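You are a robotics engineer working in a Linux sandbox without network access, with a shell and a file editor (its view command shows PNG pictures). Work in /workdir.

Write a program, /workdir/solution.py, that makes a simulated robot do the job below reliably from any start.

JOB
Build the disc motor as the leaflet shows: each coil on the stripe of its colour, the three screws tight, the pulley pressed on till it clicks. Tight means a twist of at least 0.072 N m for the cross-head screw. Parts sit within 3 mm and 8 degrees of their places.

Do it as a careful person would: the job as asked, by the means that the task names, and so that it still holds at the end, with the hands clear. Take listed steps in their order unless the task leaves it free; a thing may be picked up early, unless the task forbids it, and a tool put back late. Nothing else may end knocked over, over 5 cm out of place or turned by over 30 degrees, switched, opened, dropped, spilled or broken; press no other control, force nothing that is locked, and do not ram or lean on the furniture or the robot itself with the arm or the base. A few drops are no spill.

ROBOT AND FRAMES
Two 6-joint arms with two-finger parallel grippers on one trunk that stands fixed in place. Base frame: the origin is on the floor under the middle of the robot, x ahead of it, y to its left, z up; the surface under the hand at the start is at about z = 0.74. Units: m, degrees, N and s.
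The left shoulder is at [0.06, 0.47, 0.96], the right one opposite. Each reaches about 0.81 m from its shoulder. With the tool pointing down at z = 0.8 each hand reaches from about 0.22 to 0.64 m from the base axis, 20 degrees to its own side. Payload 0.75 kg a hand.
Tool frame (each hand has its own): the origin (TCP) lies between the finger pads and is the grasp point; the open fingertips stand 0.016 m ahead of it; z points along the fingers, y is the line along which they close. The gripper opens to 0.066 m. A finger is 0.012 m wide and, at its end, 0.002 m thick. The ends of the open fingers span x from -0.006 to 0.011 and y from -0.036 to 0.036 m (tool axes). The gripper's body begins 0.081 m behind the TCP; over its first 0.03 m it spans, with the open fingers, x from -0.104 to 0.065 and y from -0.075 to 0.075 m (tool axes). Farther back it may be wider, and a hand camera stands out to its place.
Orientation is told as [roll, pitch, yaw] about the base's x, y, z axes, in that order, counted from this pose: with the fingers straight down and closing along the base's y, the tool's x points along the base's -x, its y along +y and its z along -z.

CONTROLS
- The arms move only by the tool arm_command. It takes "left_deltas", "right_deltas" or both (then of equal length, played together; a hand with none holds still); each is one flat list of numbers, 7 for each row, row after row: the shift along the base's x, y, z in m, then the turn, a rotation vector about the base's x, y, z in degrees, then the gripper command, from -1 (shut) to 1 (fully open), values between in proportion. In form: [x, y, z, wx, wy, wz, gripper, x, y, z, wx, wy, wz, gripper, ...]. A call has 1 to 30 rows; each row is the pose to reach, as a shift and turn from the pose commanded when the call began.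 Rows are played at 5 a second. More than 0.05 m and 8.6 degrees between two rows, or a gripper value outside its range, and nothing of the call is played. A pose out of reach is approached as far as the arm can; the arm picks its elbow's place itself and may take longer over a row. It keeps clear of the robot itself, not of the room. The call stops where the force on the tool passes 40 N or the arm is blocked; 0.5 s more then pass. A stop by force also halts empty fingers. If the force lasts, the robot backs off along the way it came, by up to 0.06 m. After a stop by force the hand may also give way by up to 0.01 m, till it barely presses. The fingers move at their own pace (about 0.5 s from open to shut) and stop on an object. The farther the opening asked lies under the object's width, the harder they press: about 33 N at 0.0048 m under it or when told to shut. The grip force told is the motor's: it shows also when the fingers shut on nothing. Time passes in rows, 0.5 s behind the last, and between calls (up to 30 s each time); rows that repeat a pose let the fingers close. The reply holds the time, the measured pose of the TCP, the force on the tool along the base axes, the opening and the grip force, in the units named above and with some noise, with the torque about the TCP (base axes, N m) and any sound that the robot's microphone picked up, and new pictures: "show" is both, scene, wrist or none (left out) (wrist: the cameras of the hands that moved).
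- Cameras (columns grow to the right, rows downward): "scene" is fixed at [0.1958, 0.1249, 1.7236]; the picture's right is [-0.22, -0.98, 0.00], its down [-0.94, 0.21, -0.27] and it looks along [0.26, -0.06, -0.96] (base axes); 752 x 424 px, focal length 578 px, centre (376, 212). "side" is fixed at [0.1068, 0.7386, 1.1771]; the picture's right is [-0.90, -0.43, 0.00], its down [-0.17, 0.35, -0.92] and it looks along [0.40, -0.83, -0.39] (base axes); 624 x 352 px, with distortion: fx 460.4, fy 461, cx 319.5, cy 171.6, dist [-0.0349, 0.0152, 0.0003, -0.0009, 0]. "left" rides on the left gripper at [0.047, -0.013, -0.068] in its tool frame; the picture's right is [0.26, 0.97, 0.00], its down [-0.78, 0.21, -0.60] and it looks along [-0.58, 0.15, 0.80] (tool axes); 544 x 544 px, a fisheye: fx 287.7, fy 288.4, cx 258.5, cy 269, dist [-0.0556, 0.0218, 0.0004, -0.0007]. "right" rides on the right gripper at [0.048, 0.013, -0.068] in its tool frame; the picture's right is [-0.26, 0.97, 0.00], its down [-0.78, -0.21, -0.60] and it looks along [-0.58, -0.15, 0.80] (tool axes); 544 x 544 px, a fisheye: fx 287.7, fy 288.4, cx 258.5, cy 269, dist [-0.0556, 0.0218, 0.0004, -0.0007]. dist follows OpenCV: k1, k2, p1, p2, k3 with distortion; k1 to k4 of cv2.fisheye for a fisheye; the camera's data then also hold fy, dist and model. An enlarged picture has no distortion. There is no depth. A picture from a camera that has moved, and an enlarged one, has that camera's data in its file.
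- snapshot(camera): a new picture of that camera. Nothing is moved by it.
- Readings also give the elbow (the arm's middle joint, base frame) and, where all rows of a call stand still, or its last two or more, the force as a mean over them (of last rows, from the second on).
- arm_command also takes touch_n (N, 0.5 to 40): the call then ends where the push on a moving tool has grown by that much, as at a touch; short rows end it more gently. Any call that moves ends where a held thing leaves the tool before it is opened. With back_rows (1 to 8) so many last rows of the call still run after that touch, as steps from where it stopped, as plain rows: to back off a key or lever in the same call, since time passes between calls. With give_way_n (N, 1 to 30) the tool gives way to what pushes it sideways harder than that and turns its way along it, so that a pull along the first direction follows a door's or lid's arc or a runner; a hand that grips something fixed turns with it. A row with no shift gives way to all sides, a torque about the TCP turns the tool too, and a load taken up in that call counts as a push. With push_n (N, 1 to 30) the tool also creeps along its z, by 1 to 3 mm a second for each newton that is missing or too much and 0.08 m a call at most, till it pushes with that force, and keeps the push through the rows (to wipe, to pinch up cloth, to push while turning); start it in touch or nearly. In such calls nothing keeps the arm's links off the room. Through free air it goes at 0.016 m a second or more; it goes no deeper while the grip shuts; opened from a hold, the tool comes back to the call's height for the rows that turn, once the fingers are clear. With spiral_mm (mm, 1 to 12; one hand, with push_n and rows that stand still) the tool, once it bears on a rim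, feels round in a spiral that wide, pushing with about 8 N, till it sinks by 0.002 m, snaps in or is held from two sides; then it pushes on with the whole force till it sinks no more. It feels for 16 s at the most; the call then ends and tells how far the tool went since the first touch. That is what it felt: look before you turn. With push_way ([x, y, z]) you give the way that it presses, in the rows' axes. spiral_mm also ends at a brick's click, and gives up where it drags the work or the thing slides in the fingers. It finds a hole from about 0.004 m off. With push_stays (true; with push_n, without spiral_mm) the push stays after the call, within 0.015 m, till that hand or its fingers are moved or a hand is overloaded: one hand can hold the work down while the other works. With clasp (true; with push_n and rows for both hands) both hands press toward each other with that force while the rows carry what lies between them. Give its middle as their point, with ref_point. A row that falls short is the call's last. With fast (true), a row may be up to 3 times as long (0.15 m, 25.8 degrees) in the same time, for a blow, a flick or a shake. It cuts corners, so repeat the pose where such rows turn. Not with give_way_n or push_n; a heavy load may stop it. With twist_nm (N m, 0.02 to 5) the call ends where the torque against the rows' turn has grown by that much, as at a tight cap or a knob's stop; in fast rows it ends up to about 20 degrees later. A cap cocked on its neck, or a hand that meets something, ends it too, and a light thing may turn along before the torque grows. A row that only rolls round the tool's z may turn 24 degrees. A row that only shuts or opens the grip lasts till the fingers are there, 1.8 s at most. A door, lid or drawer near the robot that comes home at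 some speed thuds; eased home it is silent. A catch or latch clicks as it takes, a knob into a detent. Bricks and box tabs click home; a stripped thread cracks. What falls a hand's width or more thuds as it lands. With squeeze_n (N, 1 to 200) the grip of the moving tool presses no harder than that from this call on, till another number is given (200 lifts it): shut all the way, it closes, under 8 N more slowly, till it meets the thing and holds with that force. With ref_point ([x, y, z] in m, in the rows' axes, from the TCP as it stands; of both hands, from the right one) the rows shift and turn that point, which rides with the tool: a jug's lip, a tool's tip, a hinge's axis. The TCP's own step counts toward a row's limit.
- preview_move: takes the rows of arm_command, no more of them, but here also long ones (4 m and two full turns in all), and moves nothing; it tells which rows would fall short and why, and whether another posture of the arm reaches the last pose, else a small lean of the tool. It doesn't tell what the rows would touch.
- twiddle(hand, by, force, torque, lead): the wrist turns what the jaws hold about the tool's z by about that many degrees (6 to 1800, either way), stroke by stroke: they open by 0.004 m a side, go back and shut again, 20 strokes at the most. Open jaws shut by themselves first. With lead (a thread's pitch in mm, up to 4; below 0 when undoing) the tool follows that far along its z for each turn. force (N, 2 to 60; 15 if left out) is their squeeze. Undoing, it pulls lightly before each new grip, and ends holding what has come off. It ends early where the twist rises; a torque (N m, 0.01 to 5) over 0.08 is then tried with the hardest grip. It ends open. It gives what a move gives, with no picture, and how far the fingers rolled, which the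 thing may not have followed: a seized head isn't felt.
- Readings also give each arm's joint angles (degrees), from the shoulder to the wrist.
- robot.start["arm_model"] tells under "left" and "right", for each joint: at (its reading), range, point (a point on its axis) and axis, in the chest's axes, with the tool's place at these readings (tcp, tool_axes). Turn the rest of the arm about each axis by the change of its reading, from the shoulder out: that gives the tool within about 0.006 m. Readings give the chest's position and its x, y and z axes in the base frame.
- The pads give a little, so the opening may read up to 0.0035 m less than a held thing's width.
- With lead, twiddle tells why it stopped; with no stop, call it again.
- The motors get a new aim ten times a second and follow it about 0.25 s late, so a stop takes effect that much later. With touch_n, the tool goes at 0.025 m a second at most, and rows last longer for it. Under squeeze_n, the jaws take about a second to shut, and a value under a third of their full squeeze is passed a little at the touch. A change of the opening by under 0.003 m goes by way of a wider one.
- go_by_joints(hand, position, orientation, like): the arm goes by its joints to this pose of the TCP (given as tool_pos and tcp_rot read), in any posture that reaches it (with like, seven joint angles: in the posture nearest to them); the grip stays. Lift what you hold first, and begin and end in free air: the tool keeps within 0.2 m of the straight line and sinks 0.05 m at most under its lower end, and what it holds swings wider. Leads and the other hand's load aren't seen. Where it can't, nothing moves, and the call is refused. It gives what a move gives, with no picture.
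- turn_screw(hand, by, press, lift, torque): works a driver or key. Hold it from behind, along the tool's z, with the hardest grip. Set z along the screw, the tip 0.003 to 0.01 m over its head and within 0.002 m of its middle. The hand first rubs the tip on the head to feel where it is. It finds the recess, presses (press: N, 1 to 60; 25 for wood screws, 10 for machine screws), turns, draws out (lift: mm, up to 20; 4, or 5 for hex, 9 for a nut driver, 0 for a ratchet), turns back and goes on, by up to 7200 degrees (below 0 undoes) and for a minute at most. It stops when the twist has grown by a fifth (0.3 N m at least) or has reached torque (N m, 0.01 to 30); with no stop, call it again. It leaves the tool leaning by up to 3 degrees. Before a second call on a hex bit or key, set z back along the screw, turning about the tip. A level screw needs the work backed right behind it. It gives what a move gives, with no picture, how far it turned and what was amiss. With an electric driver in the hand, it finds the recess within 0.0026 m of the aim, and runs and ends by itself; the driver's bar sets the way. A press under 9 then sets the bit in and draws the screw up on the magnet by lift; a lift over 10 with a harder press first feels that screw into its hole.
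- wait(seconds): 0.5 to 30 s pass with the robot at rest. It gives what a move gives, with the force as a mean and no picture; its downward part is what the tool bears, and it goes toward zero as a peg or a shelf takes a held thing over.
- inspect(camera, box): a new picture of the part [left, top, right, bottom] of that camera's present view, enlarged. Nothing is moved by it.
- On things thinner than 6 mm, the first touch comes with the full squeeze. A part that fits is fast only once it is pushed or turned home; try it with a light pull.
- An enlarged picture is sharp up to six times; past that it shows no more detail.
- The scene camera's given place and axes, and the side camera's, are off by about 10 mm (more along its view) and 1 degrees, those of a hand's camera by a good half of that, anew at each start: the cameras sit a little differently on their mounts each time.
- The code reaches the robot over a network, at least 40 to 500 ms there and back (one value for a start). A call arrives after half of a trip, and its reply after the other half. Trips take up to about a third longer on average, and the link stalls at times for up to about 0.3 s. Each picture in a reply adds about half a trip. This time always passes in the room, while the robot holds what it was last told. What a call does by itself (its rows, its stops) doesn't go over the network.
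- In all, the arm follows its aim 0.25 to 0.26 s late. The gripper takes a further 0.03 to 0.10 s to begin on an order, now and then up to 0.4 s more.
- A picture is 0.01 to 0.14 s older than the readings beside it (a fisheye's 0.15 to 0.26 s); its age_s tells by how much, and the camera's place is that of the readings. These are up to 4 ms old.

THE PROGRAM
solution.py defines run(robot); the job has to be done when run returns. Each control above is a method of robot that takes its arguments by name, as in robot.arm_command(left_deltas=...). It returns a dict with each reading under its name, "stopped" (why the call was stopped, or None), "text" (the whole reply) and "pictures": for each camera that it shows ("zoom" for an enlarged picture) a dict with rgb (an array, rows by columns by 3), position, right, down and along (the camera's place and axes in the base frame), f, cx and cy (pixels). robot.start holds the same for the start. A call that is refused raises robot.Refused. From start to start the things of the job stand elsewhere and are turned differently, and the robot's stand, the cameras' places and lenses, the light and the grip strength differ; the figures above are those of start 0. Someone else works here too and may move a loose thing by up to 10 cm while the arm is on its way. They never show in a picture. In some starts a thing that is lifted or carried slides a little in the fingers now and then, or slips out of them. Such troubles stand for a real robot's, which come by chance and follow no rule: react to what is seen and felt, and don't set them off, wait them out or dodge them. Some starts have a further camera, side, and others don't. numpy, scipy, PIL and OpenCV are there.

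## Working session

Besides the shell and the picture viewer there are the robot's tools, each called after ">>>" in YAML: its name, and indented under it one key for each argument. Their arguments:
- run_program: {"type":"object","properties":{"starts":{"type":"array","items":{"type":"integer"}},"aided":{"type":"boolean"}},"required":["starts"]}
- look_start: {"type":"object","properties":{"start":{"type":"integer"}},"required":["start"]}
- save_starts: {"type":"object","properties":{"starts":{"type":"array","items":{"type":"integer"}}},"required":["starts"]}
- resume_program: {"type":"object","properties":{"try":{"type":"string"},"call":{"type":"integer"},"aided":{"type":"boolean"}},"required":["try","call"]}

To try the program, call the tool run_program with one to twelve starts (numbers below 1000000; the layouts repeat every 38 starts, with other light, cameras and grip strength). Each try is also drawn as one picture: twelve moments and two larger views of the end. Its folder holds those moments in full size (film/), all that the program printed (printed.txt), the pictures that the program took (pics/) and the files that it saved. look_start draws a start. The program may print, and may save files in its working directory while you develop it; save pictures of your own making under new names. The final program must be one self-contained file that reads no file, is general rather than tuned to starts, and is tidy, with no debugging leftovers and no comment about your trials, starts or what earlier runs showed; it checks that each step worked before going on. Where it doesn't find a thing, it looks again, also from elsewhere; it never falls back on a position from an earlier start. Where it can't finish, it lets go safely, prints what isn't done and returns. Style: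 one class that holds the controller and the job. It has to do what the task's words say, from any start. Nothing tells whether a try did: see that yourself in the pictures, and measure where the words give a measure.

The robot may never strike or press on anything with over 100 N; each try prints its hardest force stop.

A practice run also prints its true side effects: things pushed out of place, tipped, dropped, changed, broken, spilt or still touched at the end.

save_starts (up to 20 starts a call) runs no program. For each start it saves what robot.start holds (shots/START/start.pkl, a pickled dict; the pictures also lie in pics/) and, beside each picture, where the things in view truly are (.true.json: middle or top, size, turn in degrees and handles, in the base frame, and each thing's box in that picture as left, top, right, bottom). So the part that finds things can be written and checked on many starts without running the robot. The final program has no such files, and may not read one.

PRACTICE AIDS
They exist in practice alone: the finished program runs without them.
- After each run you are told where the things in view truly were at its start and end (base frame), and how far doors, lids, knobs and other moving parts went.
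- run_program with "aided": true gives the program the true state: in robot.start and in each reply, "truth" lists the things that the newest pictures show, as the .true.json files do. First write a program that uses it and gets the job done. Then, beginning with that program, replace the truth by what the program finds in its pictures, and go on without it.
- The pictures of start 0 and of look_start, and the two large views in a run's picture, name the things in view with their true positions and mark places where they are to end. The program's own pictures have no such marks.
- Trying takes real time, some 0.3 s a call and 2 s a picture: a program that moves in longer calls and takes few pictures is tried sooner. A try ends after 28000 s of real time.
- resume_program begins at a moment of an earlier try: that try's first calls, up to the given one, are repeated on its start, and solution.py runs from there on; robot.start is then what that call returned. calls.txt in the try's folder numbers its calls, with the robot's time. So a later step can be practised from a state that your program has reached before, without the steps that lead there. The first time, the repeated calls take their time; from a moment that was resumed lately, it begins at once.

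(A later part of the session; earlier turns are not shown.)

>>> run_program:
  starts: [54,55,56,57,58,59,60,61,62,63,65,71]
  aided: false

```text
start 54: the program ran to its end; ended at 1724 s after 890 calls; force stops 0; side effects: none; picture: runs/038_start54/film.png
truly, at the start (base frame, m): red coil middle [0.503, 0.166, 0.749], turned -25.0 degrees; yellow coil middle [0.448, -0.05, 0.758], turned 79.0 degrees; blue coil middle [0.286, -0.192, 0.758], turned -40.0 degrees; red coil middle [0.539, 0.061, 0.758], turned 3.0 degrees; yellow coil middle [0.43, 0.17, 0.749], turned 51.0 degrees; blue coil middle [0.561, -0.019, 0.753], turned 168.0 degrees; ball bearing middle [0.365, -0.055, 0.761], turned -90.0 degrees; ball bearing middle [0.305, -0.055, 0.761], turned -90.0 degrees; black magnet rotor middle [0.315, 0.088, 0.791], turned -159.0 degrees; brass spacer sleeve middle [0.404, -0.435, 0.755], turned 99.0 degrees; three-armed end plate middle [0.471, -0.36, 0.768], turned -90.0 degrees; cross-head screw middle [0.535, -0.181, 0.759], turned -74.0 degrees; cross-head screw middle [0.362, 0.001, 0.759], turned 4.0 degrees; orange pulley middle [0.348, -0.354, 0.757], turned -179.0 degrees; motor base middle [0.421, -0.17, 0.78], turned -90.0 degrees; motor kit board middle [0.4, -0.17, 0.766], turned -90.0 degrees
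truly, at the end (base frame, m): red coil middle [0.429, -0.136, 0.77], turned 179.0 degrees; yellow coil middle [0.396, -0.154, 0.77], turned 59.0 degrees; blue coil middle [0.395, -0.192, 0.77], turned 119.0 degrees; red coil middle [0.428, -0.211, 0.77], turned 179.0 degrees; yellow coil middle [0.461, -0.193, 0.77], turned -120.0 degrees; blue coil middle [0.461, -0.155, 0.77], turned -61.0 degrees; ball bearing middle [0.428, -0.174, 0.817], turned 172.0 degrees; ball bearing middle [0.428, -0.174, 0.76], turned -111.0 degrees; black magnet rotor middle [0.428, -0.174, 0.798], turned 179.0 degrees; brass spacer sleeve middle [0.428, -0.174, 0.805], turned 97.0 degrees; three-armed end plate middle [0.444, -0.174, 0.814], turned -91.0 degrees; cross-head screw middle [0.395, -0.228, 0.809], turned -101.0 degrees; cross-head screw middle [0.492, -0.175, 0.809], turned -52.0 degrees; cross-head screw middle [0.397, -0.118, 0.809], turned -149.0 degrees; orange pulley middle [0.428, -0.174, 0.832], turned -32.0 degrees; stubby screwdriver middle [0.314, -0.411, 0.797], turned -83.0 degrees
The motor is built.
real 3714 cpu 291 robot 1724 calls 890

start 55: the program ran to its end; ended at 2531 s after 1325 calls; force stops 0; side effects: none; picture: runs/038_start55/film.png
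truly, at the start (base frame, m): red coil middle [0.373, 0.245, 0.749], turned 10.0 degrees; yellow coil middle [0.301, 0.051, 0.755], turned 13.0 degrees; blue coil middle [0.68, 0.169, 0.749], turned -19.0 degrees; red coil middle [0.522, 0.04, 0.758], turned -44.0 degrees; yellow coil middle [0.59, 0.267, 0.749], turned -19.0 degrees; blue coil middle [0.509, 0.165, 0.758], turned 140.0 degrees; ball bearing middle [0.415, 0.045, 0.761], turned -90.0 degrees; ball bearing middle [0.355, 0.045, 0.761], turned -90.0 degrees; black magnet rotor middle [0.49, 0.254, 0.782], turned 169.0 degrees; brass spacer sleeve middle [0.491, -0.186, 0.755], turned -139.0 degrees; three-armed end plate middle [0.521, -0.26, 0.768], turned -90.0 degrees; cross-head screw middle [0.312, -0.174, 0.759], turned -57.0 degrees; cross-head screw middle [0.339, 0.006, 0.759], turned -134.0 degrees; cross-head screw middle [0.438, -0.288, 0.759], turned -140.0 degrees; orange pulley middle [0.392, -0.207, 0.757], turned 78.0 degrees; stubby screwdriver middle [0.365, -0.309, 0.797], turned -84.0 degrees
truly, at the end (base frame, m): red coil middle [0.48, -0.034, 0.77], turned -1.0 degrees; yellow coil middle [0.447, -0.053, 0.77], turned -121.0 degrees; blue coil middle [0.446, -0.091, 0.77], turned -61.0 degrees; red coil middle [0.478, -0.11, 0.77], turned -1.0 degrees; yellow coil middle [0.512, -0.092, 0.77], turned -121.0 degrees; blue coil middle [0.512, -0.054, 0.77], turned 119.0 degrees; ball bearing middle [0.479, -0.072, 0.817], turned -107.0 degrees; ball bearing middle [0.479, -0.072, 0.76], turned -102.0 degrees; black magnet rotor middle [0.479, -0.072, 0.798], turned -109.0 degrees; brass spacer sleeve middle [0.479, -0.072, 0.805], turned -123.0 degrees; three-armed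 end plate middle [0.495, -0.072, 0.814], turned -91.0 degrees; cross-head screw middle [0.446, -0.127, 0.809], turned -59.0 degrees; cross-head screw middle [0.448, -0.016, 0.809], turned 164.0 degrees; cross-head screw middle [0.543, -0.073, 0.809], turned -52.0 degrees; orange pulley middle [0.392, -0.208, 0.757], turned 78.0 degrees; stubby screwdriver middle [0.364, -0.31, 0.797], turned -88.0 degrees
Setback: a pulley is nowhere to be seen
Setback: a pulley is nowhere to be seen
Setback: a pulley is nowhere to be seen
Setback: a pulley is nowhere to be seen
Setback: a pulley is nowhere to be seen
Setback: a pulley is nowhere to be seen
Setback: a pulley is nowhere to be seen
KeyboardInterrupt: stopped by hand
real 6313 cpu 347 robot 2531 calls 1325

start 56: the program ran to its end; ended at 2211 s after 1063 calls; force stops 0; side effects: none; picture: runs/038_start56/film.png
truly, at the start (base frame, m): red coil middle [0.301, 0.011, 0.754], turned -94.0 degrees; yellow coil middle [0.478, 0.223, 0.755], turned -20.0 degrees; blue coil middle [0.66, 0.246, 0.749], turned 126.0 degrees; red coil middle [0.47, 0.061, 0.758], turned 20.0 degrees; yellow coil middle [0.557, 0.241, 0.753], turned 174.0 degrees; blue coil middle [0.6, -0.05, 0.755], turned 44.0 degrees; ball bearing middle [0.415, 0.045, 0.761], turned -90.0 degrees; ball bearing middle [0.355, 0.045, 0.761], turned -90.0 degrees; black magnet rotor middle [0.355, 0.151, 0.791], turned -177.0 degrees; brass spacer sleeve middle [0.545, 0.148, 0.755], turned 102.0 degrees; three-armed end plate middle [0.521, -0.26, 0.768], turned -90.0 degrees; cross-head screw middle [0.293, 0.052, 0.75], turned -101.0 degrees; cross-head screw middle [0.293, -0.268, 0.75], turned 112.0 degrees; cross-head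 screw middle [0.354, -0.103, 0.759], turned -47.0 degrees; orange pulley middle [0.292, -0.102, 0.748], turned 61.0 degrees; stubby screwdriver middle [0.365, -0.308, 0.797], turned -83.0 degrees
truly, at the end (base frame, m): red coil middle [0.485, -0.03, 0.77], turned 180.0 degrees; yellow coil middle [0.452, -0.049, 0.77], turned -120.0 degrees; blue coil middle [0.518, -0.049, 0.77], turned 120.0 degrees; red coil middle [0.484, -0.106, 0.77], turned 180.0 degrees; yellow coil middle [0.517, -0.087, 0.77], turned -120.0 degrees; blue coil middle [0.451, -0.087, 0.77], turned 120.0 degrees; ball bearing middle [0.485, -0.068, 0.817], turned -72.0 degrees; ball bearing middle [0.484, -0.068, 0.76], turned -90.0 degrees; black magnet rotor middle [0.484, -0.068, 0.798], turned 158.0 degrees; brass spacer sleeve middle [0.484, -0.068, 0.805], turned 151.0 degrees; three-armed end plate middle [0.501, -0.068, 0.814], turned -90.0 degrees; cross-head screw middle [0.548, -0.069, 0.809], turned -157.0 degrees; cross-head screw middle [0.452, -0.124, 0.809], turned 101.0 degrees; cross-head screw middle [0.453, -0.013, 0.809], turned -74.0 degrees; orange pulley middle [0.484, -0.068, 0.832], turned 103.0 degrees; stubby screwdriver middle [0.37, -0.307, 0.797], turned -82.0 degrees
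Setback: the fingers missed the blue coil
The motor is built.
real 5413 cpu 416 robot 2211 calls 1063

start 57: the program ran to its end; ended at 1738 s after 975 calls; force stops 0; side effects: none; picture: runs/038_start57/film.png
truly, at the start (base frame, m): red coil middle [0.479, 0.038, 0.758], turned 29.0 degrees; yellow coil middle [0.568, 0.091, 0.758], turned 88.0 degrees; blue coil middle [0.302, -0.233, 0.755], turned -6.0 degrees; red coil middle [0.347, 0.075, 0.758], turned -13.0 degrees; yellow coil middle [0.583, 0.192, 0.753], turned 6.0 degrees; blue coil middle [0.506, 0.124, 0.758], turned 104.0 degrees; ball bearing middle [0.415, -0.005, 0.761], turned -90.0 degrees; ball bearing middle [0.355, -0.005, 0.761], turned -90.0 degrees; black magnet rotor middle [0.424, 0.157, 0.791], turned 93.0 degrees; brass spacer sleeve middle [0.297, -0.043, 0.749], turned 90.0 degrees; three-armed end plate middle [0.521, -0.31, 0.768], turned -90.0 degrees; cross-head screw middle [0.378, -0.271, 0.759], turned 159.0 degrees; cross-head screw middle [0.505, -0.396, 0.759], turned -180.0 degrees; cross-head screw middle [0.433, -0.285, 0.759], turned 153.0 degrees; orange pulley middle [0.312, -0.105, 0.757], turned -146.0 degrees; stubby screwdriver middle [0.365, -0.358, 0.797], turned -83.0 degrees
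truly, at the end (base frame, m): red coil middle [0.487, -0.153, 0.77], turned 0.0 degrees; yellow coil middle [0.453, -0.096, 0.77], turned 60.0 degrees; blue coil middle [0.454, -0.134, 0.77], turned 120.0 degrees; red coil middle [0.487, -0.077, 0.77], turned 0.0 degrees; yellow coil middle [0.519, -0.133, 0.77], turned 60.0 degrees; blue coil middle [0.52, -0.096, 0.77], turned -60.0 degrees; ball bearing middle [0.487, -0.115, 0.817], turned -157.0 degrees; ball bearing middle [0.486, -0.114, 0.76], turned -115.0 degrees; black magnet rotor middle [0.487, -0.114, 0.798], turned -6.0 degrees; brass spacer sleeve middle [0.486, -0.114, 0.805], turned -6.0 degrees; three-armed end plate middle [0.503, -0.115, 0.814], turned -90.0 degrees; cross-head screw middle [0.454, -0.17, 0.809], turned 128.0 degrees; cross-head screw middle [0.55, -0.115, 0.809], turned 147.0 degrees; cross-head screw middle [0.454, -0.059, 0.809], turned 149.0 degrees; orange pulley middle [0.487, -0.114, 0.832], turned -157.0 degrees; stubby screwdriver middle [0.372, -0.354, 0.797], turned -82.0 degrees
The motor is built.
real 4056 cpu 298 robot 1738 calls 975

start 58: the program ran to its end; ended at 2497 s after 1142 calls; force stops 0; side effects: none; picture: runs/038_start58/film.png
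truly, at the start (base frame, m): red coil middle [0.567, 0.254, 0.749], turned -124.0 degrees; yellow coil middle [0.292, 0.049, 0.749], turned 118.0 degrees; blue coil middle [0.587, 0.012, 0.758], turned 103.0 degrees; red coil middle [0.299, 0.143, 0.754], turned 54.0 degrees; yellow coil middle [0.408, 0.24, 0.749], turned 7.0 degrees; blue coil middle [0.615, 0.118, 0.753], turned 174.0 degrees; ball bearing middle [0.415, 0.045, 0.761], turned -90.0 degrees; ball bearing middle [0.355, 0.045, 0.761], turned -90.0 degrees; black magnet rotor middle [0.39, 0.145, 0.798], turned -90.0 degrees; brass spacer sleeve middle [0.6, -0.045, 0.75], turned 173.0 degrees; three-armed end plate middle [0.521, -0.26, 0.768], turned -90.0 degrees; cross-head screw middle [0.586, -0.076, 0.759], turned 44.0 degrees; cross-head screw middle [0.292, -0.215, 0.75], turned -39.0 degrees; cross-head screw middle [0.302, -0.157, 0.75], turned 125.0 degrees; orange pulley middle [0.347, -0.041, 0.757], turned -13.0 degrees; stubby screwdriver middle [0.365, -0.309, 0.797], turned -84.0 degrees
truly, at the end (base frame, m): red coil middle [0.477, -0.039, 0.77], turned 179.0 degrees; yellow coil middle [0.508, -0.097, 0.77], turned 59.0 degrees; blue coil middle [0.443, -0.095, 0.77], turned -61.0 degrees; red coil middle [0.475, -0.115, 0.77], turned -1.0 degrees; yellow coil middle [0.443, -0.057, 0.77], turned 59.0 degrees; blue coil middle [0.509, -0.059, 0.77], turned 119.0 degrees; ball bearing middle [0.412, 0.04, 0.761], turned -90.0 degrees; ball bearing middle [0.476, -0.077, 0.76], turned -121.0 degrees; black magnet rotor middle [0.476, -0.078, 0.798], turned -49.0 degrees; brass spacer sleeve middle [0.476, -0.077, 0.805], turned 43.0 degrees; three-armed end plate middle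 [0.492, -0.077, 0.814], turned -91.0 degrees; cross-head screw middle [0.54, -0.078, 0.809], turned -2.0 degrees; cross-head screw middle [0.443, -0.131, 0.809], turned -105.0 degrees; cross-head screw middle [0.445, -0.021, 0.809], turned -46.0 degrees; orange pulley middle [0.343, -0.046, 0.757], turned -13.0 degrees; stubby screwdriver middle [0.361, -0.314, 0.797], turned -81.0 degrees
Setback: no grip is found for the sleeve
Setback: no grip is found for the sleeve
Setback: no grip is found for the screw
Setback: the fingers missed the screw
Setback: the fingers missed the screw
Setback: no grip is found for the screw
Setback: no grip is found for the screw
Setback: the fingers missed the screw
KeyboardInterrupt: stopped by hand
real 6401 cpu 1427 robot 2497 calls 1142

start 59: the program ran to its end; ended at 1869 s after 934 calls; force stops 0; side effects: none; picture: runs/038_start59/film.png
truly, at the start (base frame, m): red coil middle [0.586, 0.077, 0.758], turned 69.0 degrees; yellow coil middle [0.479, 0.091, 0.758], turned -159.0 degrees; blue coil middle [0.502, -0.016, 0.758], turned -79.0 degrees; red coil middle [0.312, 0.05, 0.758], turned -20.0 degrees; yellow coil middle [0.617, -0.2, 0.753], turned -133.0 degrees; blue coil middle [0.525, 0.226, 0.749], turned 178.0 degrees; ball bearing middle [0.415, -0.005, 0.761], turned -90.0 degrees; ball bearing middle [0.355, -0.005, 0.761], turned -90.0 degrees; black magnet rotor middle [0.344, 0.164, 0.791], turned -124.0 degrees; brass spacer sleeve middle [0.278, -0.006, 0.746], turned -34.0 degrees; three-armed end plate middle [0.521, -0.31, 0.768], turned -90.0 degrees; cross-head screw middle [0.576, -0.214, 0.759], turned 158.0 degrees; cross-head screw middle [0.406, -0.34, 0.759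], turned -32.0 degrees; cross-head screw middle [0.34, -0.288, 0.759], turned 87.0 degrees; orange pulley middle [0.596, -0.084, 0.755], turned -132.0 degrees; stubby screwdriver middle [0.365, -0.359, 0.797], turned -83.0 degrees
truly, at the end (base frame, m): red coil middle [0.479, -0.087, 0.77], turned -1.0 degrees; yellow coil middle [0.51, -0.145, 0.77], turned -121.0 degrees; blue coil middle [0.511, -0.107, 0.77], turned -61.0 degrees; red coil middle [0.477, -0.163, 0.77], turned -1.0 degrees; yellow coil middle [0.445, -0.106, 0.77], turned 59.0 degrees; blue coil middle [0.444, -0.144, 0.77], turned -61.0 degrees; ball bearing middle [0.478, -0.125, 0.817], turned -121.0 degrees; ball bearing middle [0.478, -0.126, 0.76], turned -1.0 degrees; black magnet rotor middle [0.478, -0.126, 0.798], turned 128.0 degrees; brass spacer sleeve middle [0.478, -0.126, 0.805], turned -53.0 degrees; three-armed end plate middle [0.494, -0.126, 0.814], turned -91.0 degrees; cross-head screw middle [0.542, -0.126, 0.809], turned 135.0 degrees; cross-head screw middle [0.445, -0.18, 0.809], turned -24.0 degrees; cross-head screw middle [0.447, -0.069, 0.809], turned 111.0 degrees; orange pulley middle [0.478, -0.126, 0.832], turned 119.0 degrees; stubby screwdriver middle [0.362, -0.362, 0.797], turned -89.0 degrees
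The motor is built.
real 3811 cpu 309 robot 1869 calls 934

start 60: the program ran to its end; ended at 687 s after 156 calls; force stops 0; side effects: none; picture: runs/038_start60/film.png
truly, at the start (base frame, m): red coil middle [0.292, 0.079, 0.749], turned -150.0 degrees; yellow coil middle [0.553, 0.098, 0.749], turned -164.0 degrees; blue coil middle [0.599, -0.195, 0.756], turned 167.0 degrees; red coil middle [0.323, -0.234, 0.758], turned -42.0 degrees; yellow coil middle [0.604, 0.069, 0.749], turned 3.0 degrees; blue coil middle [0.409, 0.09, 0.749], turned -30.0 degrees; ball bearing middle [0.415, -0.105, 0.761], turned -90.0 degrees; ball bearing middle [0.355, -0.105, 0.761], turned -90.0 degrees; black magnet rotor middle [0.39, -0.005, 0.798], turned -90.0 degrees; brass spacer sleeve middle [0.44, -0.436, 0.755], turned -53.0 degrees; three-armed end plate middle [0.521, -0.41, 0.768], turned -90.0 degrees; cross-head screw middle [0.428, -0.484, 0.759], turned 53.0 degrees; cross-head screw middle [0.481, -0.127, 0.759], turned 75.0 degrees; cross-head screw middle [0.299, -0.324, 0.743], turned 92.0 degrees; orange pulley middle [0.331, -0.392, 0.757], turned -90.0 degrees; stubby screwdriver middle [0.365, -0.459, 0.797], turned -84.0 degrees
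truly, at the end (base frame, m): red coil middle [0.292, 0.079, 0.749], turned -150.0 degrees; yellow coil middle [0.553, 0.098, 0.749], turned -164.0 degrees; blue coil middle [0.599, -0.195, 0.756], turned 167.0 degrees; red coil middle [0.323, -0.234, 0.758], turned -42.0 degrees; yellow coil middle [0.604, 0.069, 0.749], turned 3.0 degrees; blue coil middle [0.409, 0.09, 0.749], turned -30.0 degrees; ball bearing middle [0.415, -0.105, 0.761], turned -90.0 degrees; ball bearing middle [0.355, -0.105, 0.761], turned -90.0 degrees; black magnet rotor middle [0.39, -0.005, 0.798], turned -90.0 degrees; brass spacer sleeve middle [0.44, -0.436, 0.755], turned -53.0 degrees; three-armed end plate middle [0.521, -0.41, 0.768], turned -90.0 degrees; cross-head screw middle [0.428, -0.484, 0.759], turned 53.0 degrees; cross-head screw middle [0.481, -0.127, 0.759], turned 75.0 degrees; cross-head screw middle [0.299, -0.324, 0.743], turned 92.0 degrees; orange pulley middle [0.331, -0.392, 0.757], turned -90.0 degrees; stubby screwdriver middle [0.365, -0.459, 0.797], turned -84.0 degrees
Setback: no grip is found for the bearing
Setback: the fingers missed the bearing
Setback: the fingers missed the bearing
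Setback: the fingers missed the bearing
Setback: no grip is found for the bearing
Giving up: too many setbacks
Not done: the lower bearing, the yellow coil at 30 degrees, the blue coil at 90 degrees, the red coil at 150 degrees, the yellow coil at 210 degrees, the blue coil at 270 degrees, the red coil at 330 degrees, the rotor, the sleeve, the plate, the screw at 0 degrees, the screw at 120 degrees, the screw at 240 degrees, the upper bearing, the pulley
real 2473 cpu 1042 robot 687 calls 156

start 61: the program ran to its end; ended at 1555 s after 926 calls; force stops 0; side effects: none; picture: runs/038_start61/film.png
truly, at the start (base frame, m): red coil middle [0.537, 0.138, 0.753], turned -87.0 degrees; yellow coil middle [0.494, 0.148, 0.749], turned 107.0 degrees; blue coil middle [0.533, -0.007, 0.758], turned 115.0 degrees; red coil middle [0.547, -0.056, 0.758], turned -106.0 degrees; yellow coil middle [0.576, -0.011, 0.758], turned 179.0 degrees; blue coil middle [0.659, 0.126, 0.749], turned -100.0 degrees; ball bearing middle [0.415, -0.055, 0.761], turned -90.0 degrees; ball bearing middle [0.355, -0.055, 0.761], turned -90.0 degrees; black magnet rotor middle [0.352, 0.098, 0.791], turned -137.0 degrees; brass spacer sleeve middle [0.415, 0.002, 0.755], turned 94.0 degrees; three-armed end plate middle [0.521, -0.36, 0.768], turned -90.0 degrees; cross-head screw middle [0.49, -0.073, 0.759], turned 68.0 degrees; cross-head screw middle [0.458, -0.053, 0.759], turned -7.0 degrees; cross-head screw middle [0.432, -0.381, 0.759], turned -71.0 degrees; orange pulley middle [0.409, -0.32, 0.757], turned -111.0 degrees; motor kit board middle [0.45, -0.17, 0.766], turned -90.0 degrees
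truly, at the end (base frame, m): red coil middle [0.479, -0.135, 0.77], turned 179.0 degrees; yellow coil middle [0.446, -0.153, 0.77], turned 59.0 degrees; blue coil middle [0.512, -0.154, 0.77], turned 119.0 degrees; red coil middle [0.479, -0.211, 0.77], turned -1.0 degrees; yellow coil middle [0.512, -0.192, 0.77], turned -121.0 degrees; blue coil middle [0.446, -0.191, 0.77], turned -61.0 degrees; ball bearing middle [0.479, -0.172, 0.817], turned -153.0 degrees; ball bearing middle [0.479, -0.173, 0.76], turned -124.0 degrees; black magnet rotor middle [0.479, -0.173, 0.798], turned -153.0 degrees; brass spacer sleeve middle [0.479, -0.172, 0.805], turned 87.0 degrees; three-armed end plate middle [0.495, -0.173, 0.814], turned -91.0 degrees; cross-head screw middle [0.543, -0.173, 0.809], turned -23.0 degrees; cross-head screw middle [0.448, -0.117, 0.809], turned -124.0 degrees; cross-head screw middle [0.446, -0.227, 0.809], turned -117.0 degrees; orange pulley middle [0.479, -0.173, 0.832], turned -128.0 degrees; stubby screwdriver middle [0.365, -0.41, 0.797], turned -81.0 degrees
The motor is built.
real 3370 cpu 258 robot 1555 calls 926

start 62: the program ran to its end; ended at 1628 s after 944 calls; force stops 0; side effects: none; picture: runs/038_start62/film.png
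truly, at the start (base frame, m): red coil middle [0.563, 0.165, 0.749], turned -58.0 degrees; yellow coil middle [0.599, 0.11, 0.755], turned 60.0 degrees; blue coil middle [0.496, -0.067, 0.758], turned -102.0 degrees; red coil middle [0.38, 0.143, 0.749], turned -48.0 degrees; yellow coil middle [0.599, -0.053, 0.755], turned -68.0 degrees; blue coil middle [0.479, 0.124, 0.755], turned 146.0 degrees; ball bearing middle [0.415, -0.055, 0.761], turned -90.0 degrees; ball bearing middle [0.355, -0.055, 0.761], turned -90.0 degrees; black magnet rotor middle [0.39, 0.045, 0.798], turned -90.0 degrees; brass spacer sleeve middle [0.579, -0.306, 0.755], turned -58.0 degrees; three-armed end plate middle [0.521, -0.36, 0.768], turned -90.0 degrees; cross-head screw middle [0.32, -0.065, 0.759], turned -71.0 degrees; cross-head screw middle [0.363, -0.219, 0.759], turned 139.0 degrees; cross-head screw middle [0.594, -0.19, 0.75], turned 26.0 degrees; orange pulley middle [0.417, -0.296, 0.757], turned 63.0 degrees; stubby screwdriver middle [0.365, -0.408, 0.797], turned -84.0 degrees
truly, at the end (base frame, m): red coil middle [0.482, -0.129, 0.77], turned -180.0 degrees; yellow coil middle [0.449, -0.148, 0.77], turned 60.0 degrees; blue coil middle [0.515, -0.148, 0.77], turned 121.0 degrees; red coil middle [0.482, -0.204, 0.77], turned 0.0 degrees; yellow coil middle [0.515, -0.185, 0.77], turned -120.0 degrees; blue coil middle [0.449, -0.186, 0.77], turned 120.0 degrees; ball bearing middle [0.482, -0.167, 0.817], turned -107.0 degrees; ball bearing middle [0.482, -0.167, 0.76], turned -96.0 degrees; black magnet rotor middle [0.482, -0.167, 0.798], turned -124.0 degrees; brass spacer sleeve middle [0.482, -0.166, 0.805], turned -36.0 degrees; three-armed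 end plate middle [0.498, -0.167, 0.814], turned -90.0 degrees; cross-head screw middle [0.45, -0.222, 0.809], turned -114.0 degrees; cross-head screw middle [0.45, -0.111, 0.809], turned 123.0 degrees; cross-head screw middle [0.546, -0.166, 0.809], turned 48.0 degrees; orange pulley middle [0.482, -0.167, 0.832], turned 78.0 degrees; stubby screwdriver middle [0.368, -0.406, 0.797], turned -80.0 degrees
Setback: the fingers missed the screw
The motor is built.
real 3565 cpu 348 robot 1628 calls 944

start 63: the program ran to its end; ended at 2062 s after 1032 calls; force stops 0; side effects: none; picture: runs/038_start63/film.png
truly, at the start (base frame, m): red coil middle [0.575, 0.129, 0.758], turned -98.0 degrees; yellow coil middle [0.6, 0.247, 0.749], turned -161.0 degrees; blue coil middle [0.322, -0.172, 0.758], turned -152.0 degrees; red coil middle [0.586, -0.048, 0.758], turned -162.0 degrees; yellow coil middle [0.301, -0.003, 0.755], turned 68.0 degrees; blue coil middle [0.473, 0.19, 0.758], turned 52.0 degrees; ball bearing middle [0.415, 0.045, 0.761], turned -90.0 degrees; ball bearing middle [0.355, 0.045, 0.761], turned -90.0 degrees; black magnet rotor middle [0.355, 0.214, 0.791], turned -72.0 degrees; brass spacer sleeve middle [0.294, 0.104, 0.749], turned 98.0 degrees; three-armed end plate middle [0.521, -0.26, 0.768], turned -90.0 degrees; cross-head screw middle [0.34, -0.239, 0.759], turned 105.0 degrees; cross-head screw middle [0.324, -0.21, 0.759], turned -127.0 degrees; cross-head screw middle [0.301, -0.105, 0.75], turned 103.0 degrees; orange pulley middle [0.312, -0.284, 0.757], turned -28.0 degrees; stubby screwdriver middle [0.365, -0.309, 0.797], turned -83.0 degrees
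truly, at the end (base frame, m): red coil middle [0.482, -0.032, 0.77], turned 179.0 degrees; yellow coil middle [0.515, -0.09, 0.77], turned 59.0 degrees; blue coil middle [0.515, -0.052, 0.77], turned 119.0 degrees; red coil middle [0.481, -0.109, 0.77], turned 179.0 degrees; yellow coil middle [0.449, -0.051, 0.77], turned -121.0 degrees; blue coil middle [0.449, -0.089, 0.77], turned 119.0 degrees; ball bearing middle [0.482, -0.07, 0.817], turned -34.0 degrees; ball bearing middle [0.482, -0.07, 0.76], turned -111.0 degrees; black magnet rotor middle [0.482, -0.07, 0.798], turned 179.0 degrees; brass spacer sleeve middle [0.482, -0.07, 0.805], turned 29.0 degrees; three-armed end plate middle [0.498, -0.07, 0.814], turned -91.0 degrees; cross-head screw middle [0.546, -0.071, 0.809], turned 149.0 degrees; cross-head screw middle [0.449, -0.125, 0.809], turned 153.0 degrees; cross-head screw middle [0.451, -0.014, 0.809], turned 17.0 degrees; orange pulley middle [0.482, -0.07, 0.832], turned 70.0 degrees; stubby screwdriver middle [0.367, -0.307, 0.797], turned -88.0 degrees
The motor is built.
real 5739 cpu 369 robot 2062 calls 1032

start 65: the program ran to its end; ended at 1390 s after 643 calls; force stops 0; side effects: none; picture: runs/038_start65/film.png
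truly, at the start (base frame, m): red coil middle [0.589, -0.205, 0.758], turned 31.0 degrees; yellow coil middle [0.65, 0.187, 0.749], turned -21.0 degrees; blue coil middle [0.396, 0.235, 0.749], turned -58.0 degrees; red coil middle [0.506, 0.025, 0.758], turned -29.0 degrees; yellow coil middle [0.32, 0.182, 0.749], turned 165.0 degrees; blue coil middle [0.55, 0.172, 0.756], turned 148.0 degrees; ball bearing middle [0.415, -0.005, 0.761], turned -90.0 degrees; ball bearing middle [0.355, -0.005, 0.761], turned -90.0 degrees; black magnet rotor middle [0.39, 0.095, 0.798], turned -90.0 degrees; brass spacer sleeve middle [0.299, -0.296, 0.749], turned -90.0 degrees; three-armed end plate middle [0.521, -0.31, 0.768], turned -90.0 degrees; cross-head screw middle [0.293, 0.029, 0.75], turned 178.0 degrees; cross-head screw middle [0.313, -0.202, 0.759], turned 104.0 degrees; cross-head screw middle [0.586, -0.099, 0.759], turned 16.0 degrees; orange pulley middle [0.305, -0.093, 0.755], turned -97.0 degrees; stubby screwdriver middle [0.365, -0.359, 0.797], turned -83.0 degrees
truly, at the end (base frame, m): red coil middle [0.48, -0.157, 0.77], turned 0.0 degrees; yellow coil middle [0.446, -0.101, 0.77], turned -120.0 degrees; blue coil middle [0.447, -0.139, 0.77], turned -60.0 degrees; red coil middle [0.479, -0.081, 0.77], turned 0.0 degrees; yellow coil middle [0.512, -0.138, 0.77], turned 60.0 degrees; blue coil middle [0.512, -0.1, 0.77], turned 120.0 degrees; ball bearing middle [0.415, -0.005, 0.761], turned -90.0 degrees; ball bearing middle [0.48, -0.119, 0.76], turned 117.0 degrees; black magnet rotor middle [0.48, -0.119, 0.798], turned -95.0 degrees; brass spacer sleeve middle [0.481, -0.119, 0.805], turned -94.0 degrees; three-armed end plate middle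 [0.496, -0.119, 0.814], turned -90.0 degrees; cross-head screw middle [0.447, -0.064, 0.814], turned 144.0 degrees; cross-head screw middle [0.448, -0.175, 0.814], turned 158.0 degrees; orange pulley middle [0.304, -0.093, 0.755], turned -98.0 degrees; stubby screwdriver middle [0.365, -0.358, 0.797], turned -84.0 degrees; motor base middle [0.47, -0.12, 0.78], turned -90.0 degrees
Setback: no grip is found for the screw
Giving up: too many setbacks
Not done: the screw at 0 degrees, the screw at 120 degrees (in, but not fast), the screw at 240 degrees (in, but not fast), the upper bearing, the pulley
real 3188 cpu 968 robot 1390 calls 643

start 71: the program ran to its end; ended at 1787 s after 943 calls; force stops 0; side effects: none; picture: runs/038_start71/film.png
truly, at the start (base frame, m): red coil middle [0.331, 0.177, 0.754], turned 44.0 degrees; yellow coil middle [0.565, 0.012, 0.752], turned -81.0 degrees; blue coil middle [0.275, 0.044, 0.758], turned 157.0 degrees; red coil middle [0.427, 0.192, 0.749], turned -12.0 degrees; yellow coil middle [0.422, 0.068, 0.758], turned -87.0 degrees; blue coil middle [0.377, 0.145, 0.758], turned 0.0 degrees; ball bearing middle [0.365, -0.005, 0.761], turned -90.0 degrees; ball bearing middle [0.305, -0.005, 0.761], turned -90.0 degrees; black magnet rotor middle [0.523, 0.216, 0.782], turned -81.0 degrees; brass spacer sleeve middle [0.556, 0.128, 0.749], turned -95.0 degrees; three-armed end plate middle [0.471, -0.31, 0.768], turned -90.0 degrees; cross-head screw middle [0.325, 0.059, 0.759], turned -27.0 degrees; cross-head screw middle [0.539, -0.154, 0.759], turned 84.0 degrees; cross-head screw middle [0.358, 0.037, 0.759], turned 86.0 degrees; orange pulley middle [0.489, 0.041, 0.757], turned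 52.0 degrees; motor base middle [0.421, -0.12, 0.78], turned -90.0 degrees
truly, at the end (base frame, m): red coil middle [0.427, -0.163, 0.77], turned -1.0 degrees; yellow coil middle [0.395, -0.106, 0.77], turned 59.0 degrees; blue coil middle [0.395, -0.144, 0.77], turned -61.0 degrees; red coil middle [0.429, -0.087, 0.77], turned 179.0 degrees; yellow coil middle [0.461, -0.145, 0.77], turned -121.0 degrees; blue coil middle [0.461, -0.107, 0.77], turned -61.0 degrees; ball bearing middle [0.428, -0.126, 0.817], turned 160.0 degrees; ball bearing middle [0.428, -0.126, 0.76], turned -107.0 degrees; black magnet rotor middle [0.428, -0.126, 0.798], turned -35.0 degrees; brass spacer sleeve middle [0.428, -0.126, 0.805], turned -104.0 degrees; three-armed end plate middle [0.444, -0.126, 0.814], turned -91.0 degrees; cross-head screw middle [0.492, -0.126, 0.809], turned -124.0 degrees; cross-head screw middle [0.395, -0.18, 0.809], turned 75.0 degrees; cross-head screw middle [0.397, -0.069, 0.809], turned -8.0 degrees; orange pulley middle [0.428, -0.126, 0.832], turned 56.0 degrees; stubby screwdriver middle [0.313, -0.362, 0.797], turned -79.0 degrees
Setback: the fingers missed the yellow coil
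The motor is built.
real 3706 cpu 387 robot 1787 calls 943
```

```bash
cd /workdir; echo ==60; grep -v settle runs/038_start60/notes.txt | grep -v -e ' base ' -e fingers | head -70 | cut -c1-200; echo ==55; grep -n -i -e pulley -e SETBACK runs/038_start55/notes.txt | cut -c1-200 | head -40
```

```text
==60
55 t92 found rotor [ 90. 416.  21.] [0.32 0.67 0.67]
55 t92 found plate [-112. -189.    9.] [-0. -0. -1.]
55 t92 found bearing [ 238. -223.   -6.] [-0.  0.  1.]
55 t92 found pulley [-75. 215.   8.] [-0.  0.  1.]
55 t92 found red coil [ 66. 143.  10.] [0. 0. 1.]
55 t92 found yellow coil [ 189. -251.    1.] [-0. -0.  1.]
55 t92 found blue coil [ -37. -115.    9.] [ 0.68 -0.16  0.72]
55 t92 found sleeve [-167.  143.    5.] [ 0. -0.  1.]
55 t92 found screw [-203.  177.    8.] [-0. -0.  1.]
55 t92 found screw [ 152. -100.   -5.] [-0.13  0.68  0.72]
55 t92 found screw [ 80. -47.  10.] [-0. -0.  1.]
55 t92 CHECKPOINT 
67 t136 found bearing [  -4. -197.    1.] [0.61 0.12 0.78]
67 t136 CHECKPOINT 
67 t136 SETBACK RuntimeError('no grip is found for the bearing') 
67 t136 CHECKPOINT 
75 t182 found bearing [ 247. -220.    9.] [-0.4   0.92  0.  ]
75 t182 CHECKPOINT 
75 t182 PLAN bearing right 27.88 [  -4. -197.    1.] tilt 38 w 30 [ 35. -12.  29. -23.  47.  57.] [  -0.  -31.   77.   23.   89. -158.] [-105.  160.    9.]
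80 t222 examine 2 bearing right 0.47 119 [ 0.36 -0.31 -1.02] [0.58 0.1  0.81]
80 t222 examine 0.8 bearing right 0.63 128 [-5.98  0.91  1.87] [0.65 0.11 0.75]
80 t222 examine 7.5 bearing right 0.59 157 [ 25.9  -11.16 -17.21] [0.59 0.1  0.8 ]
85 t230  at grip [-0.63 -0.07  0.59] [ 0.18  0.23 -0.53]
86 t231  gap 0.1 30 26.1
88 t234 CHECKPOINT 
88 t234 PLAN bearing right 14.35 [  -1. -192.   13.] tilt 41 w 30 [ 22. -14.  35.  41.  45. -30.] [  -0.  -31.   77.   23.   89. -158.] [-105.  160.    9.]
91 t268 examine 2 bearing right 0.18 206 [-3.33  0.79 -1.69] [0.7  0.22 0.68]
91 t268 examine 0.8 bearing right 0.53 172 [2.19 7.02 3.21] [0.61 0.1  0.79]
91 t268 examine 7.5 bearing right 0.26 188 [-1.2   3.91  3.29] [ 0.75 -0.31  0.58]
93 t273  at grip [-0.64 -0.64 -0.62] [ 0.04 -0.01  0.07]
94 t274  gap 0.0 30 25.4
96 t277 CHECKPOINT 
96 t277 PLAN bearing right 11.31 [   4. -197.   16.] tilt 37 w 30 [ 23. -16.  39.  44.  40. -34.] [  -0.  -31.   77.   23.   89. -158.] [-105.  160.    9.]
99 t310 examine 2 bearing right 0.36 171 [-5.77 -6.42  3.07] [0.64 0.08 0.76]
99 t310 examine 0.8 bearing right 0.53 173 [3.77 1.79 1.97] [0.59 0.08 0.8 ]
99 t310 examine 7.5 bearing right 0.37 156 [ 3.35  7.74 -8.33] [0.7  0.11 0.71]
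101 t314  at grip [ 0.54 -0.39  0.83] [-0.25 -0.12 -0.05]
102 t316  gap 0.1 30 25.1
104 t318 CHECKPOINT 
104 t318 PLAN bearing right 9.33 [   4. -201.   18.] tilt 36 w 30 [  33.  -18.   39.  -11.   35. -149.] [ 14. -29.  71.   0.  92.   1.] [-105.  160.   10.]
108 t357 examine 2 bearing right 0.06 231 [2.21 0.03 4.21] [0.74 0.05 0.67]
108 t357 examine 0.8 bearing right 0.15 227 [6.96 4.46 0.27] [0.74 0.1  0.66]
108 t357 examine 7.5 bearing right 0.22 224 [10.96  3.25 -3.22] [0.99 0.11 0.  ]
108 t357 CHECKPOINT 
114 t398 found bearing [-142. -204.   16.] [-0.37 -0.93  0.  ]
114 t398 CHECKPOINT 
114 t398 PLAN bearing right 14.74 [-142. -204.   16.] tilt 89 w 30 [ 15. -13.  30.  22.  41. -69.] [ 14. -29.  70.   0.  93.   1.] [-105.  160.    8.]
116 t433 ASTRAY [-1.45 12.12  7.17  0.04 -1.13  1.3 ]
119 t436 examine 2 bearing right 0.2 243 [1.2  0.09 1.34] [-0.36 -0.93  0.  ]
119 t436 examine 0.8 bearing right 0.25 247 [5.52 0.17 0.6 ] [-0.68 -0.74  0.  ]
119 t436 examine 7.5 bearing right 0.23 148 [ 12.9   13.06 -19.14] [ 0.08 -0.09  0.99]
119 t436 CHECKPOINT 
125 t475 found bearing [  37. -245.    1.] [0.78 0.02 0.63]
125 t475 CHECKPOINT 
125 t475 PLAN bearing right 60.56 [  37. -245.    1.] tilt 51 w 30 [  34.  -11.   35.   -7.   17. -165.] [ 13. -56. 107.   1.  43.   0.] [-105.  160.   15.]
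129 t516 examine 2 bearing right 0.15 224 [ 2.93 -0.5  -4.75] [0.82 0.08 0.56]
129 t516 examine 0.8 bearing right 0.21 223 [10.33  0.37  0.87] [0.78 0.05 0.62]
129 t516 examine 7.5 bearing right 0.17 226 [ 10.76   8.06 -20.97] [ 0.72 -0.    0.7 ]
129 t516 CHECKPOINT 
135 t556 found bearing [ 206. -202.   12.] [0.03 0.59 0.8 ]
135 t556 CHECKPOINT 
135 t556 SETBACK RuntimeError('no grip is found for the bearing') 
135 t556 CHECKPOINT 
143 t602 found bearing [  56. -252.   15.] [-0.58 -0.81  0.  ]
143 t602 CHECKPOINT 
143 t602 PLAN bearing right 9.2 [  56. -252.   15.] tilt 89 w 30 [ 33. -11.  36.  30.  15. -51.] [ 14. -39.  84.   0.  74.   1.] [-105.  160.    7.]
148 t642 examine 2 bearing right 0.09 250 [-0.45  2.73  0.57] [0.43 0.9  0.  ]
148 t642 examine 0.8 bearing right 0.11 244 [-4.77 -9.57  0.28] [-0.13 -0.99  0.  ]
148 t642 examine 7.5 bearing right 0.15 188 [-6.1  -4.23  1.1 ] [-0.62  0.78  0.  ]
148 t642 CHECKPOINT 
==55
1158:1129 t2214 SETBACK RuntimeError('a pulley is nowhere to be seen') 
1160:1157 t2262 SETBACK RuntimeError('a pulley is nowhere to be seen') 
1162:1185 t2304 SETBACK RuntimeError('a pulley is nowhere to be seen') 
1164:1213 t2349 SETBACK RuntimeError('a pulley is nowhere to be seen') 
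1166:1241 t2396 SETBACK RuntimeError('a pulley is nowhere to be seen') 
1168:1269 t2439 SETBACK RuntimeError('a pulley is nowhere to be seen') 
1170:1297 t2484 SETBACK RuntimeError('a pulley is nowhere to be seen') 
1172:1325 t2531 SETBACK RuntimeError('a pulley is nowhere to be seen') 
1182:RuntimeError: a pulley is nowhere to be seen
```

```bash
cd /workdir; echo ==65; grep -e 'found screw' runs/038_start65/notes.txt | head -3;  awk '/PLAN screw/{f=1} f' runs/038_start65/notes.txt | grep -e PLAN -e examine -e SETB -e found -e ' gap' -e ' in ' -e SOUND | cut -c1-200 | head -90
```

```text
==65
55 t96 found screwdriver [-115. -235.   48.] [-0.  0.  1.]
55 t96 found screw [106.  21.   9.] [-0. -0.  1.]
55 t96 found screw [-167.  -82.   10.] [-0.  0.  1.]
439 t832 PLAN screw right 0.0 [-167.  -82.   10.] tilt 0 w 9.2 [ 48. -55. 105.  -1.  37.  -0.] [ 38. -44.  72.  -1.  60.  -5.] the screw at 240 degrees
442 t850 examine 2 screw right 0.89 160 [ 1.48 -0.04  0.03] [ 0. -0.  1.]
445 t855  gap 7.6 9.2 33.2
446 t858  gap 7.6 9.2
460 t875  in 8.42 1.17 8.43
465 t881 PLAN screw right 0.24 [-187.  149.    1.] tilt 0 w 9.2 [ 66. -32.  63.  -1.  46.   3.] [ 47. -37.  58.  -1.  56.   5.] the screw at 120 degrees
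468 t892 examine 2 screw right 0.87 166 [ 0.42 -0.44 -0.17] [-0. -0.  1.]
474 t901  gap 7.8 9.2 32.6
475 t903  gap 7.8 9.2
486 t916  in 7.47 0.4 1.14
491 t922 PLAN screw right 6.03 [106.  21.   9.] tilt 0 w 9.2 [ 37. -20.  40.  -3.  48.   9.] [ 36. -36.  59.   4.  45. -10.] the screw at 0 degrees
494 t929 examine 2 screw right 0.0 0 [0. 0. 0.] [-0. -0.  1.]
494 t929 examine 0.8 screw right 0.33 25 [1.74 8.31 0.11] [0. 0. 1.]
494 t929 examine 3.0 screw right 0.0 0 [0. 0. 0.] [-0. -0.  1.]
500 t939 found screw [107.  21.   9.] [-0. -0.  1.]
500 t939 PLAN screw right 6.68 [107.  21.   9.] tilt 0 w 9.2 [ 36. -20.  40.  -3.  48.   9.] [ 36. -36.  59.   4.  45. -10.] the screw at 0 degrees
503 t948 examine 2 screw right 0.0 0 [0. 0. 0.] [-0. -0.  1.]
503 t948 examine 0.8 screw right 0.0 0 [-9. -3.  0.] [-0. -0.  1.]
503 t948 examine 3.0 screw right 0.0 0 [0. 0. 0.] [-0. -0.  1.]
535 t1001 found screw [-78.  25.   5.] [-0.65 -0.63  0.43]
535 t1001 PLAN screw right 12.19 [-78.  25.   5.] tilt 64 w 9.2 [ 56. -44.  94. -50.  22.  41.] [ 24. -33.  61.  46.  51.  91.] the screw at 0 degrees
540 t1022 examine 2 screw right 0.26 107 [ 2.2  -0.35 -1.46] [-0.52 -0.75  0.42]
540 t1022 examine 0.8 screw right 0.44 70 [-0.67 -3.79 -3.65] [-0.37 -0.51  0.78]
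540 t1022 examine 3.0 screw right 0.38 91 [ 0.56 -1.38  2.63] [-0.28  0.74  0.61]
540 t1022 PLAN screw right 4.59 [-79.  21.   9.] tilt 39 w 9.2 [ 51. -44.  87. -10.  30.  -9.] [  43.  -36.   61.  -23.   47. -123.] the screw at 0 degrees
543 t1029 examine 2 screw right 0.16 139 [-0.07  0.44  2.39] [-0.43 -0.47  0.77]
543 t1029 examine 0.8 screw right 0.37 139 [-8.64 -7.18 -0.24] [-0.24 -0.2   0.95]
543 t1029 examine 3.0 screw right 0.38 113 [-1.03 -5.07 -2.04] [ 0.8  -0.26  0.55]
549 t1041 found screw [-85. -18.   4.] [-0.29  0.17  0.94]
549 t1041 PLAN screw right 2.92 [-85. -18.   4.] tilt 19 w 9.2 [ 51. -47.  96. -25.  25. -11.] [ 37. -33.  52.  -3.  54.  11.] the screw at 0 degrees
552 t1050 examine 2 screw right 0.38 141 [-1.11 -0.41  7.37] [-0.41 -0.29  0.87]
552 t1050 examine 0.8 screw right 0.37 139 [-0.55  0.66  5.92] [-0.39 -0.33  0.86]
552 t1050 examine 3.0 screw right 0.38 148 [-1.23 -1.32  7.71] [-0.42 -0.21  0.88]
558 t1061 found screw [-82. -17.   6.] [-0.65  0.18  0.74]
558 t1061 PLAN screw right 3.19 [-82. -17.   6.] tilt 42 w 9.2 [ 55. -47.  97. -43.  26. -53.] [ 36. -37.  59.   4.  45. -10.] the screw at 0 degrees
562 t1073 examine 2 screw right 0.33 161 [ 0.02 -0.11  8.66] [-0.58 -0.2   0.79]
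562 t1073 examine 0.8 screw right 0.42 140 [-2.63 -0.74  7.41] [-0.24 -0.16  0.96]
562 t1073 examine 3.0 screw right 0.44 147 [-3.92 -0.96  4.37] [-0. -0.  1.]
562 t1073 PLAN screw right 0.97 [-86. -19.  10.] tilt 0 w 9.2 [ 47. -48.  94.  -6.  27.  16.] [ 37. -33.  52.  -3.  54.  11.] the screw at 0 degrees
565 t1081 examine 2 screw right 0.22 127 [-0.58  0.2   0.11] [0. 0. 1.]
565 t1081 examine 0.8 screw right 0.32 142 [ 1.2  -0.52  0.68] [ 0. -0.  1.]
565 t1081 examine 3.0 screw right 0.37 81 [ 2.42  4.12 -7.8 ] [ 0.96  0.11 -0.26]
571 t1096 found screw [98. 15.  9.] [-0.69 -0.54  0.48]
571 t1096 PLAN screw right 11.27 [98. 15.  9.] tilt 61 w 9.2 [ 22. -19.  49.  57.  52.  10.] [ 24. -33.  61.  46.  51.  91.] the screw at 0 degrees
574 t1130 examine 2 screw right 0.04 160 [0.61 2.58 1.63] [-0.59 -0.71  0.38]
574 t1130 examine 0.8 screw right 0.25 163 [13.54  4.38  0.06] [-0.84 -0.48  0.25]
574 t1130 examine 3.0 screw right 0.27 140 [ 6.62  2.47 -0.68] [-0.  0. -1.]
580 t1147 found screw [111.  29.   2.] [-0.08 -0.95 -0.3 ]
580 t1147 PLAN screw right 53.18 [111.  29.   2.] tilt 107 w 9.2 [ 23. -13.  39.  52.  55. 113.] [  19.  -21.   48.   63.   72. -110.] the screw at 0 degrees
583 t1183 examine 2 screw right 0.21 156 [-0.7  -0.24 -0.43] [-0.37 -0.91 -0.18]
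583 t1183 examine 0.8 screw right 0.33 133 [-2.6   0.42  2.09] [-0.1  -0.92 -0.38]
583 t1183 examine 3.0 screw right 0.33 165 [-3.36  0.09 -1.54] [-0.13 -0.81  0.57]
590 t1203 found screw [-63.  96.   2.] [-0.76  0.57  0.3 ]
590 t1203 SETBACK RuntimeError('no grip is found for the screw') 
597 t1248 found screw [-232.  352.   -2.] [ 0.43 -0.66  0.62]
597 t1248 PLAN screw right 6.77 [-232.  352.   -2.] tilt 51 w 9.2 [ 70. -11.  35.  40.  23.  37.] [ 38. -39.  66.  -6.  36.  13.] the screw at 0 degrees
600 t1255 examine 2 screw right -0.0 153 [ 1.38 -0.42  0.09] [ 0.35 -0.7   0.62]
600 t1255 examine 0.8 screw right 0.07 167 [-9.21 -0.14 -0.32] [ 0.27 -0.74  0.62]
600 t1255 examine 3.0 screw right 0.12 143 [-0.71  0.62 -7.02] [0.08 0.99 0.15]
608 t1274 found screw [ 91. 286.  -1.] [0.98 0.07 0.17]
608 t1274 PLAN screw left 52.21 [ 91. 286.  -1.] tilt 79 w 9.2 [-23. -21.  46. -27.  56.  -8.] [-61. -31.  62.  10.  65.  55.] [-145.  180.    5.]
611 t1289 examine 2 screw left 0.15 131 [-1.08  1.63  1.72] [0.98 0.07 0.2 ]
611 t1289 examine 0.8 screw left 0.26 142 [ 8.03 -4.18  0.02] [ 0.99 -0.08 -0.1 ]
611 t1289 examine 3.0 screw left 0.2 132 [ 6.09 -0.31 -3.23] [0.88 0.23 0.41]
617 t1299 found screw [-234.  -55.   -4.] [0.38 0.85 0.36]
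617 t1299 PLAN screw right 3.73 [-234.  -55.   -4.] tilt 69 w 9.2 [ 62. -30.  71.  -5.  85.  -0.] [ 32. -40.  69.  23.  34. -42.] the screw at 0 degrees
622 t1314 examine 2 screw right 0.03 162 [-0.71 -0.61 -0.64] [0.36 0.74 0.56]
622 t1314 examine 0.8 screw right 0.11 157 [ 2.1  -3.35 -0.17] [0.12 0.94 0.33]
622 t1314 examine 3.0 screw right 0.15 133 [ 2.16 -2.08  4.99] [ 0. -0. -1.]
628 t1326 found screw [-162.  291.   -7.] [-0.94 -0.32  0.11]
628 t1326 PLAN screw left 71.91 [-162.  291.   -7.] tilt 83 w 9.2 [-53. -54. 116.  21.  10. 101.] [-63. -29.  58.  14.  70.  52.] [-145.  180.    5.]
634 t1368 examine 2 screw left 0.2 132 [ 2.42 -1.73  4.03] [-0.99  0.06  0.11]
634 t1368 examine 0.8 screw left 0.28 131 [ 1.53 -7.94 -1.09] [-1.   -0.02 -0.01]
634 t1368 examine 3.0 screw left 0.19 132 [ 1.83 -6.71  2.79] [-0.98  0.1   0.15]
641 t1384 found screw [-161. -273.    5.] [-0.95 -0.07 -0.3 ]
```

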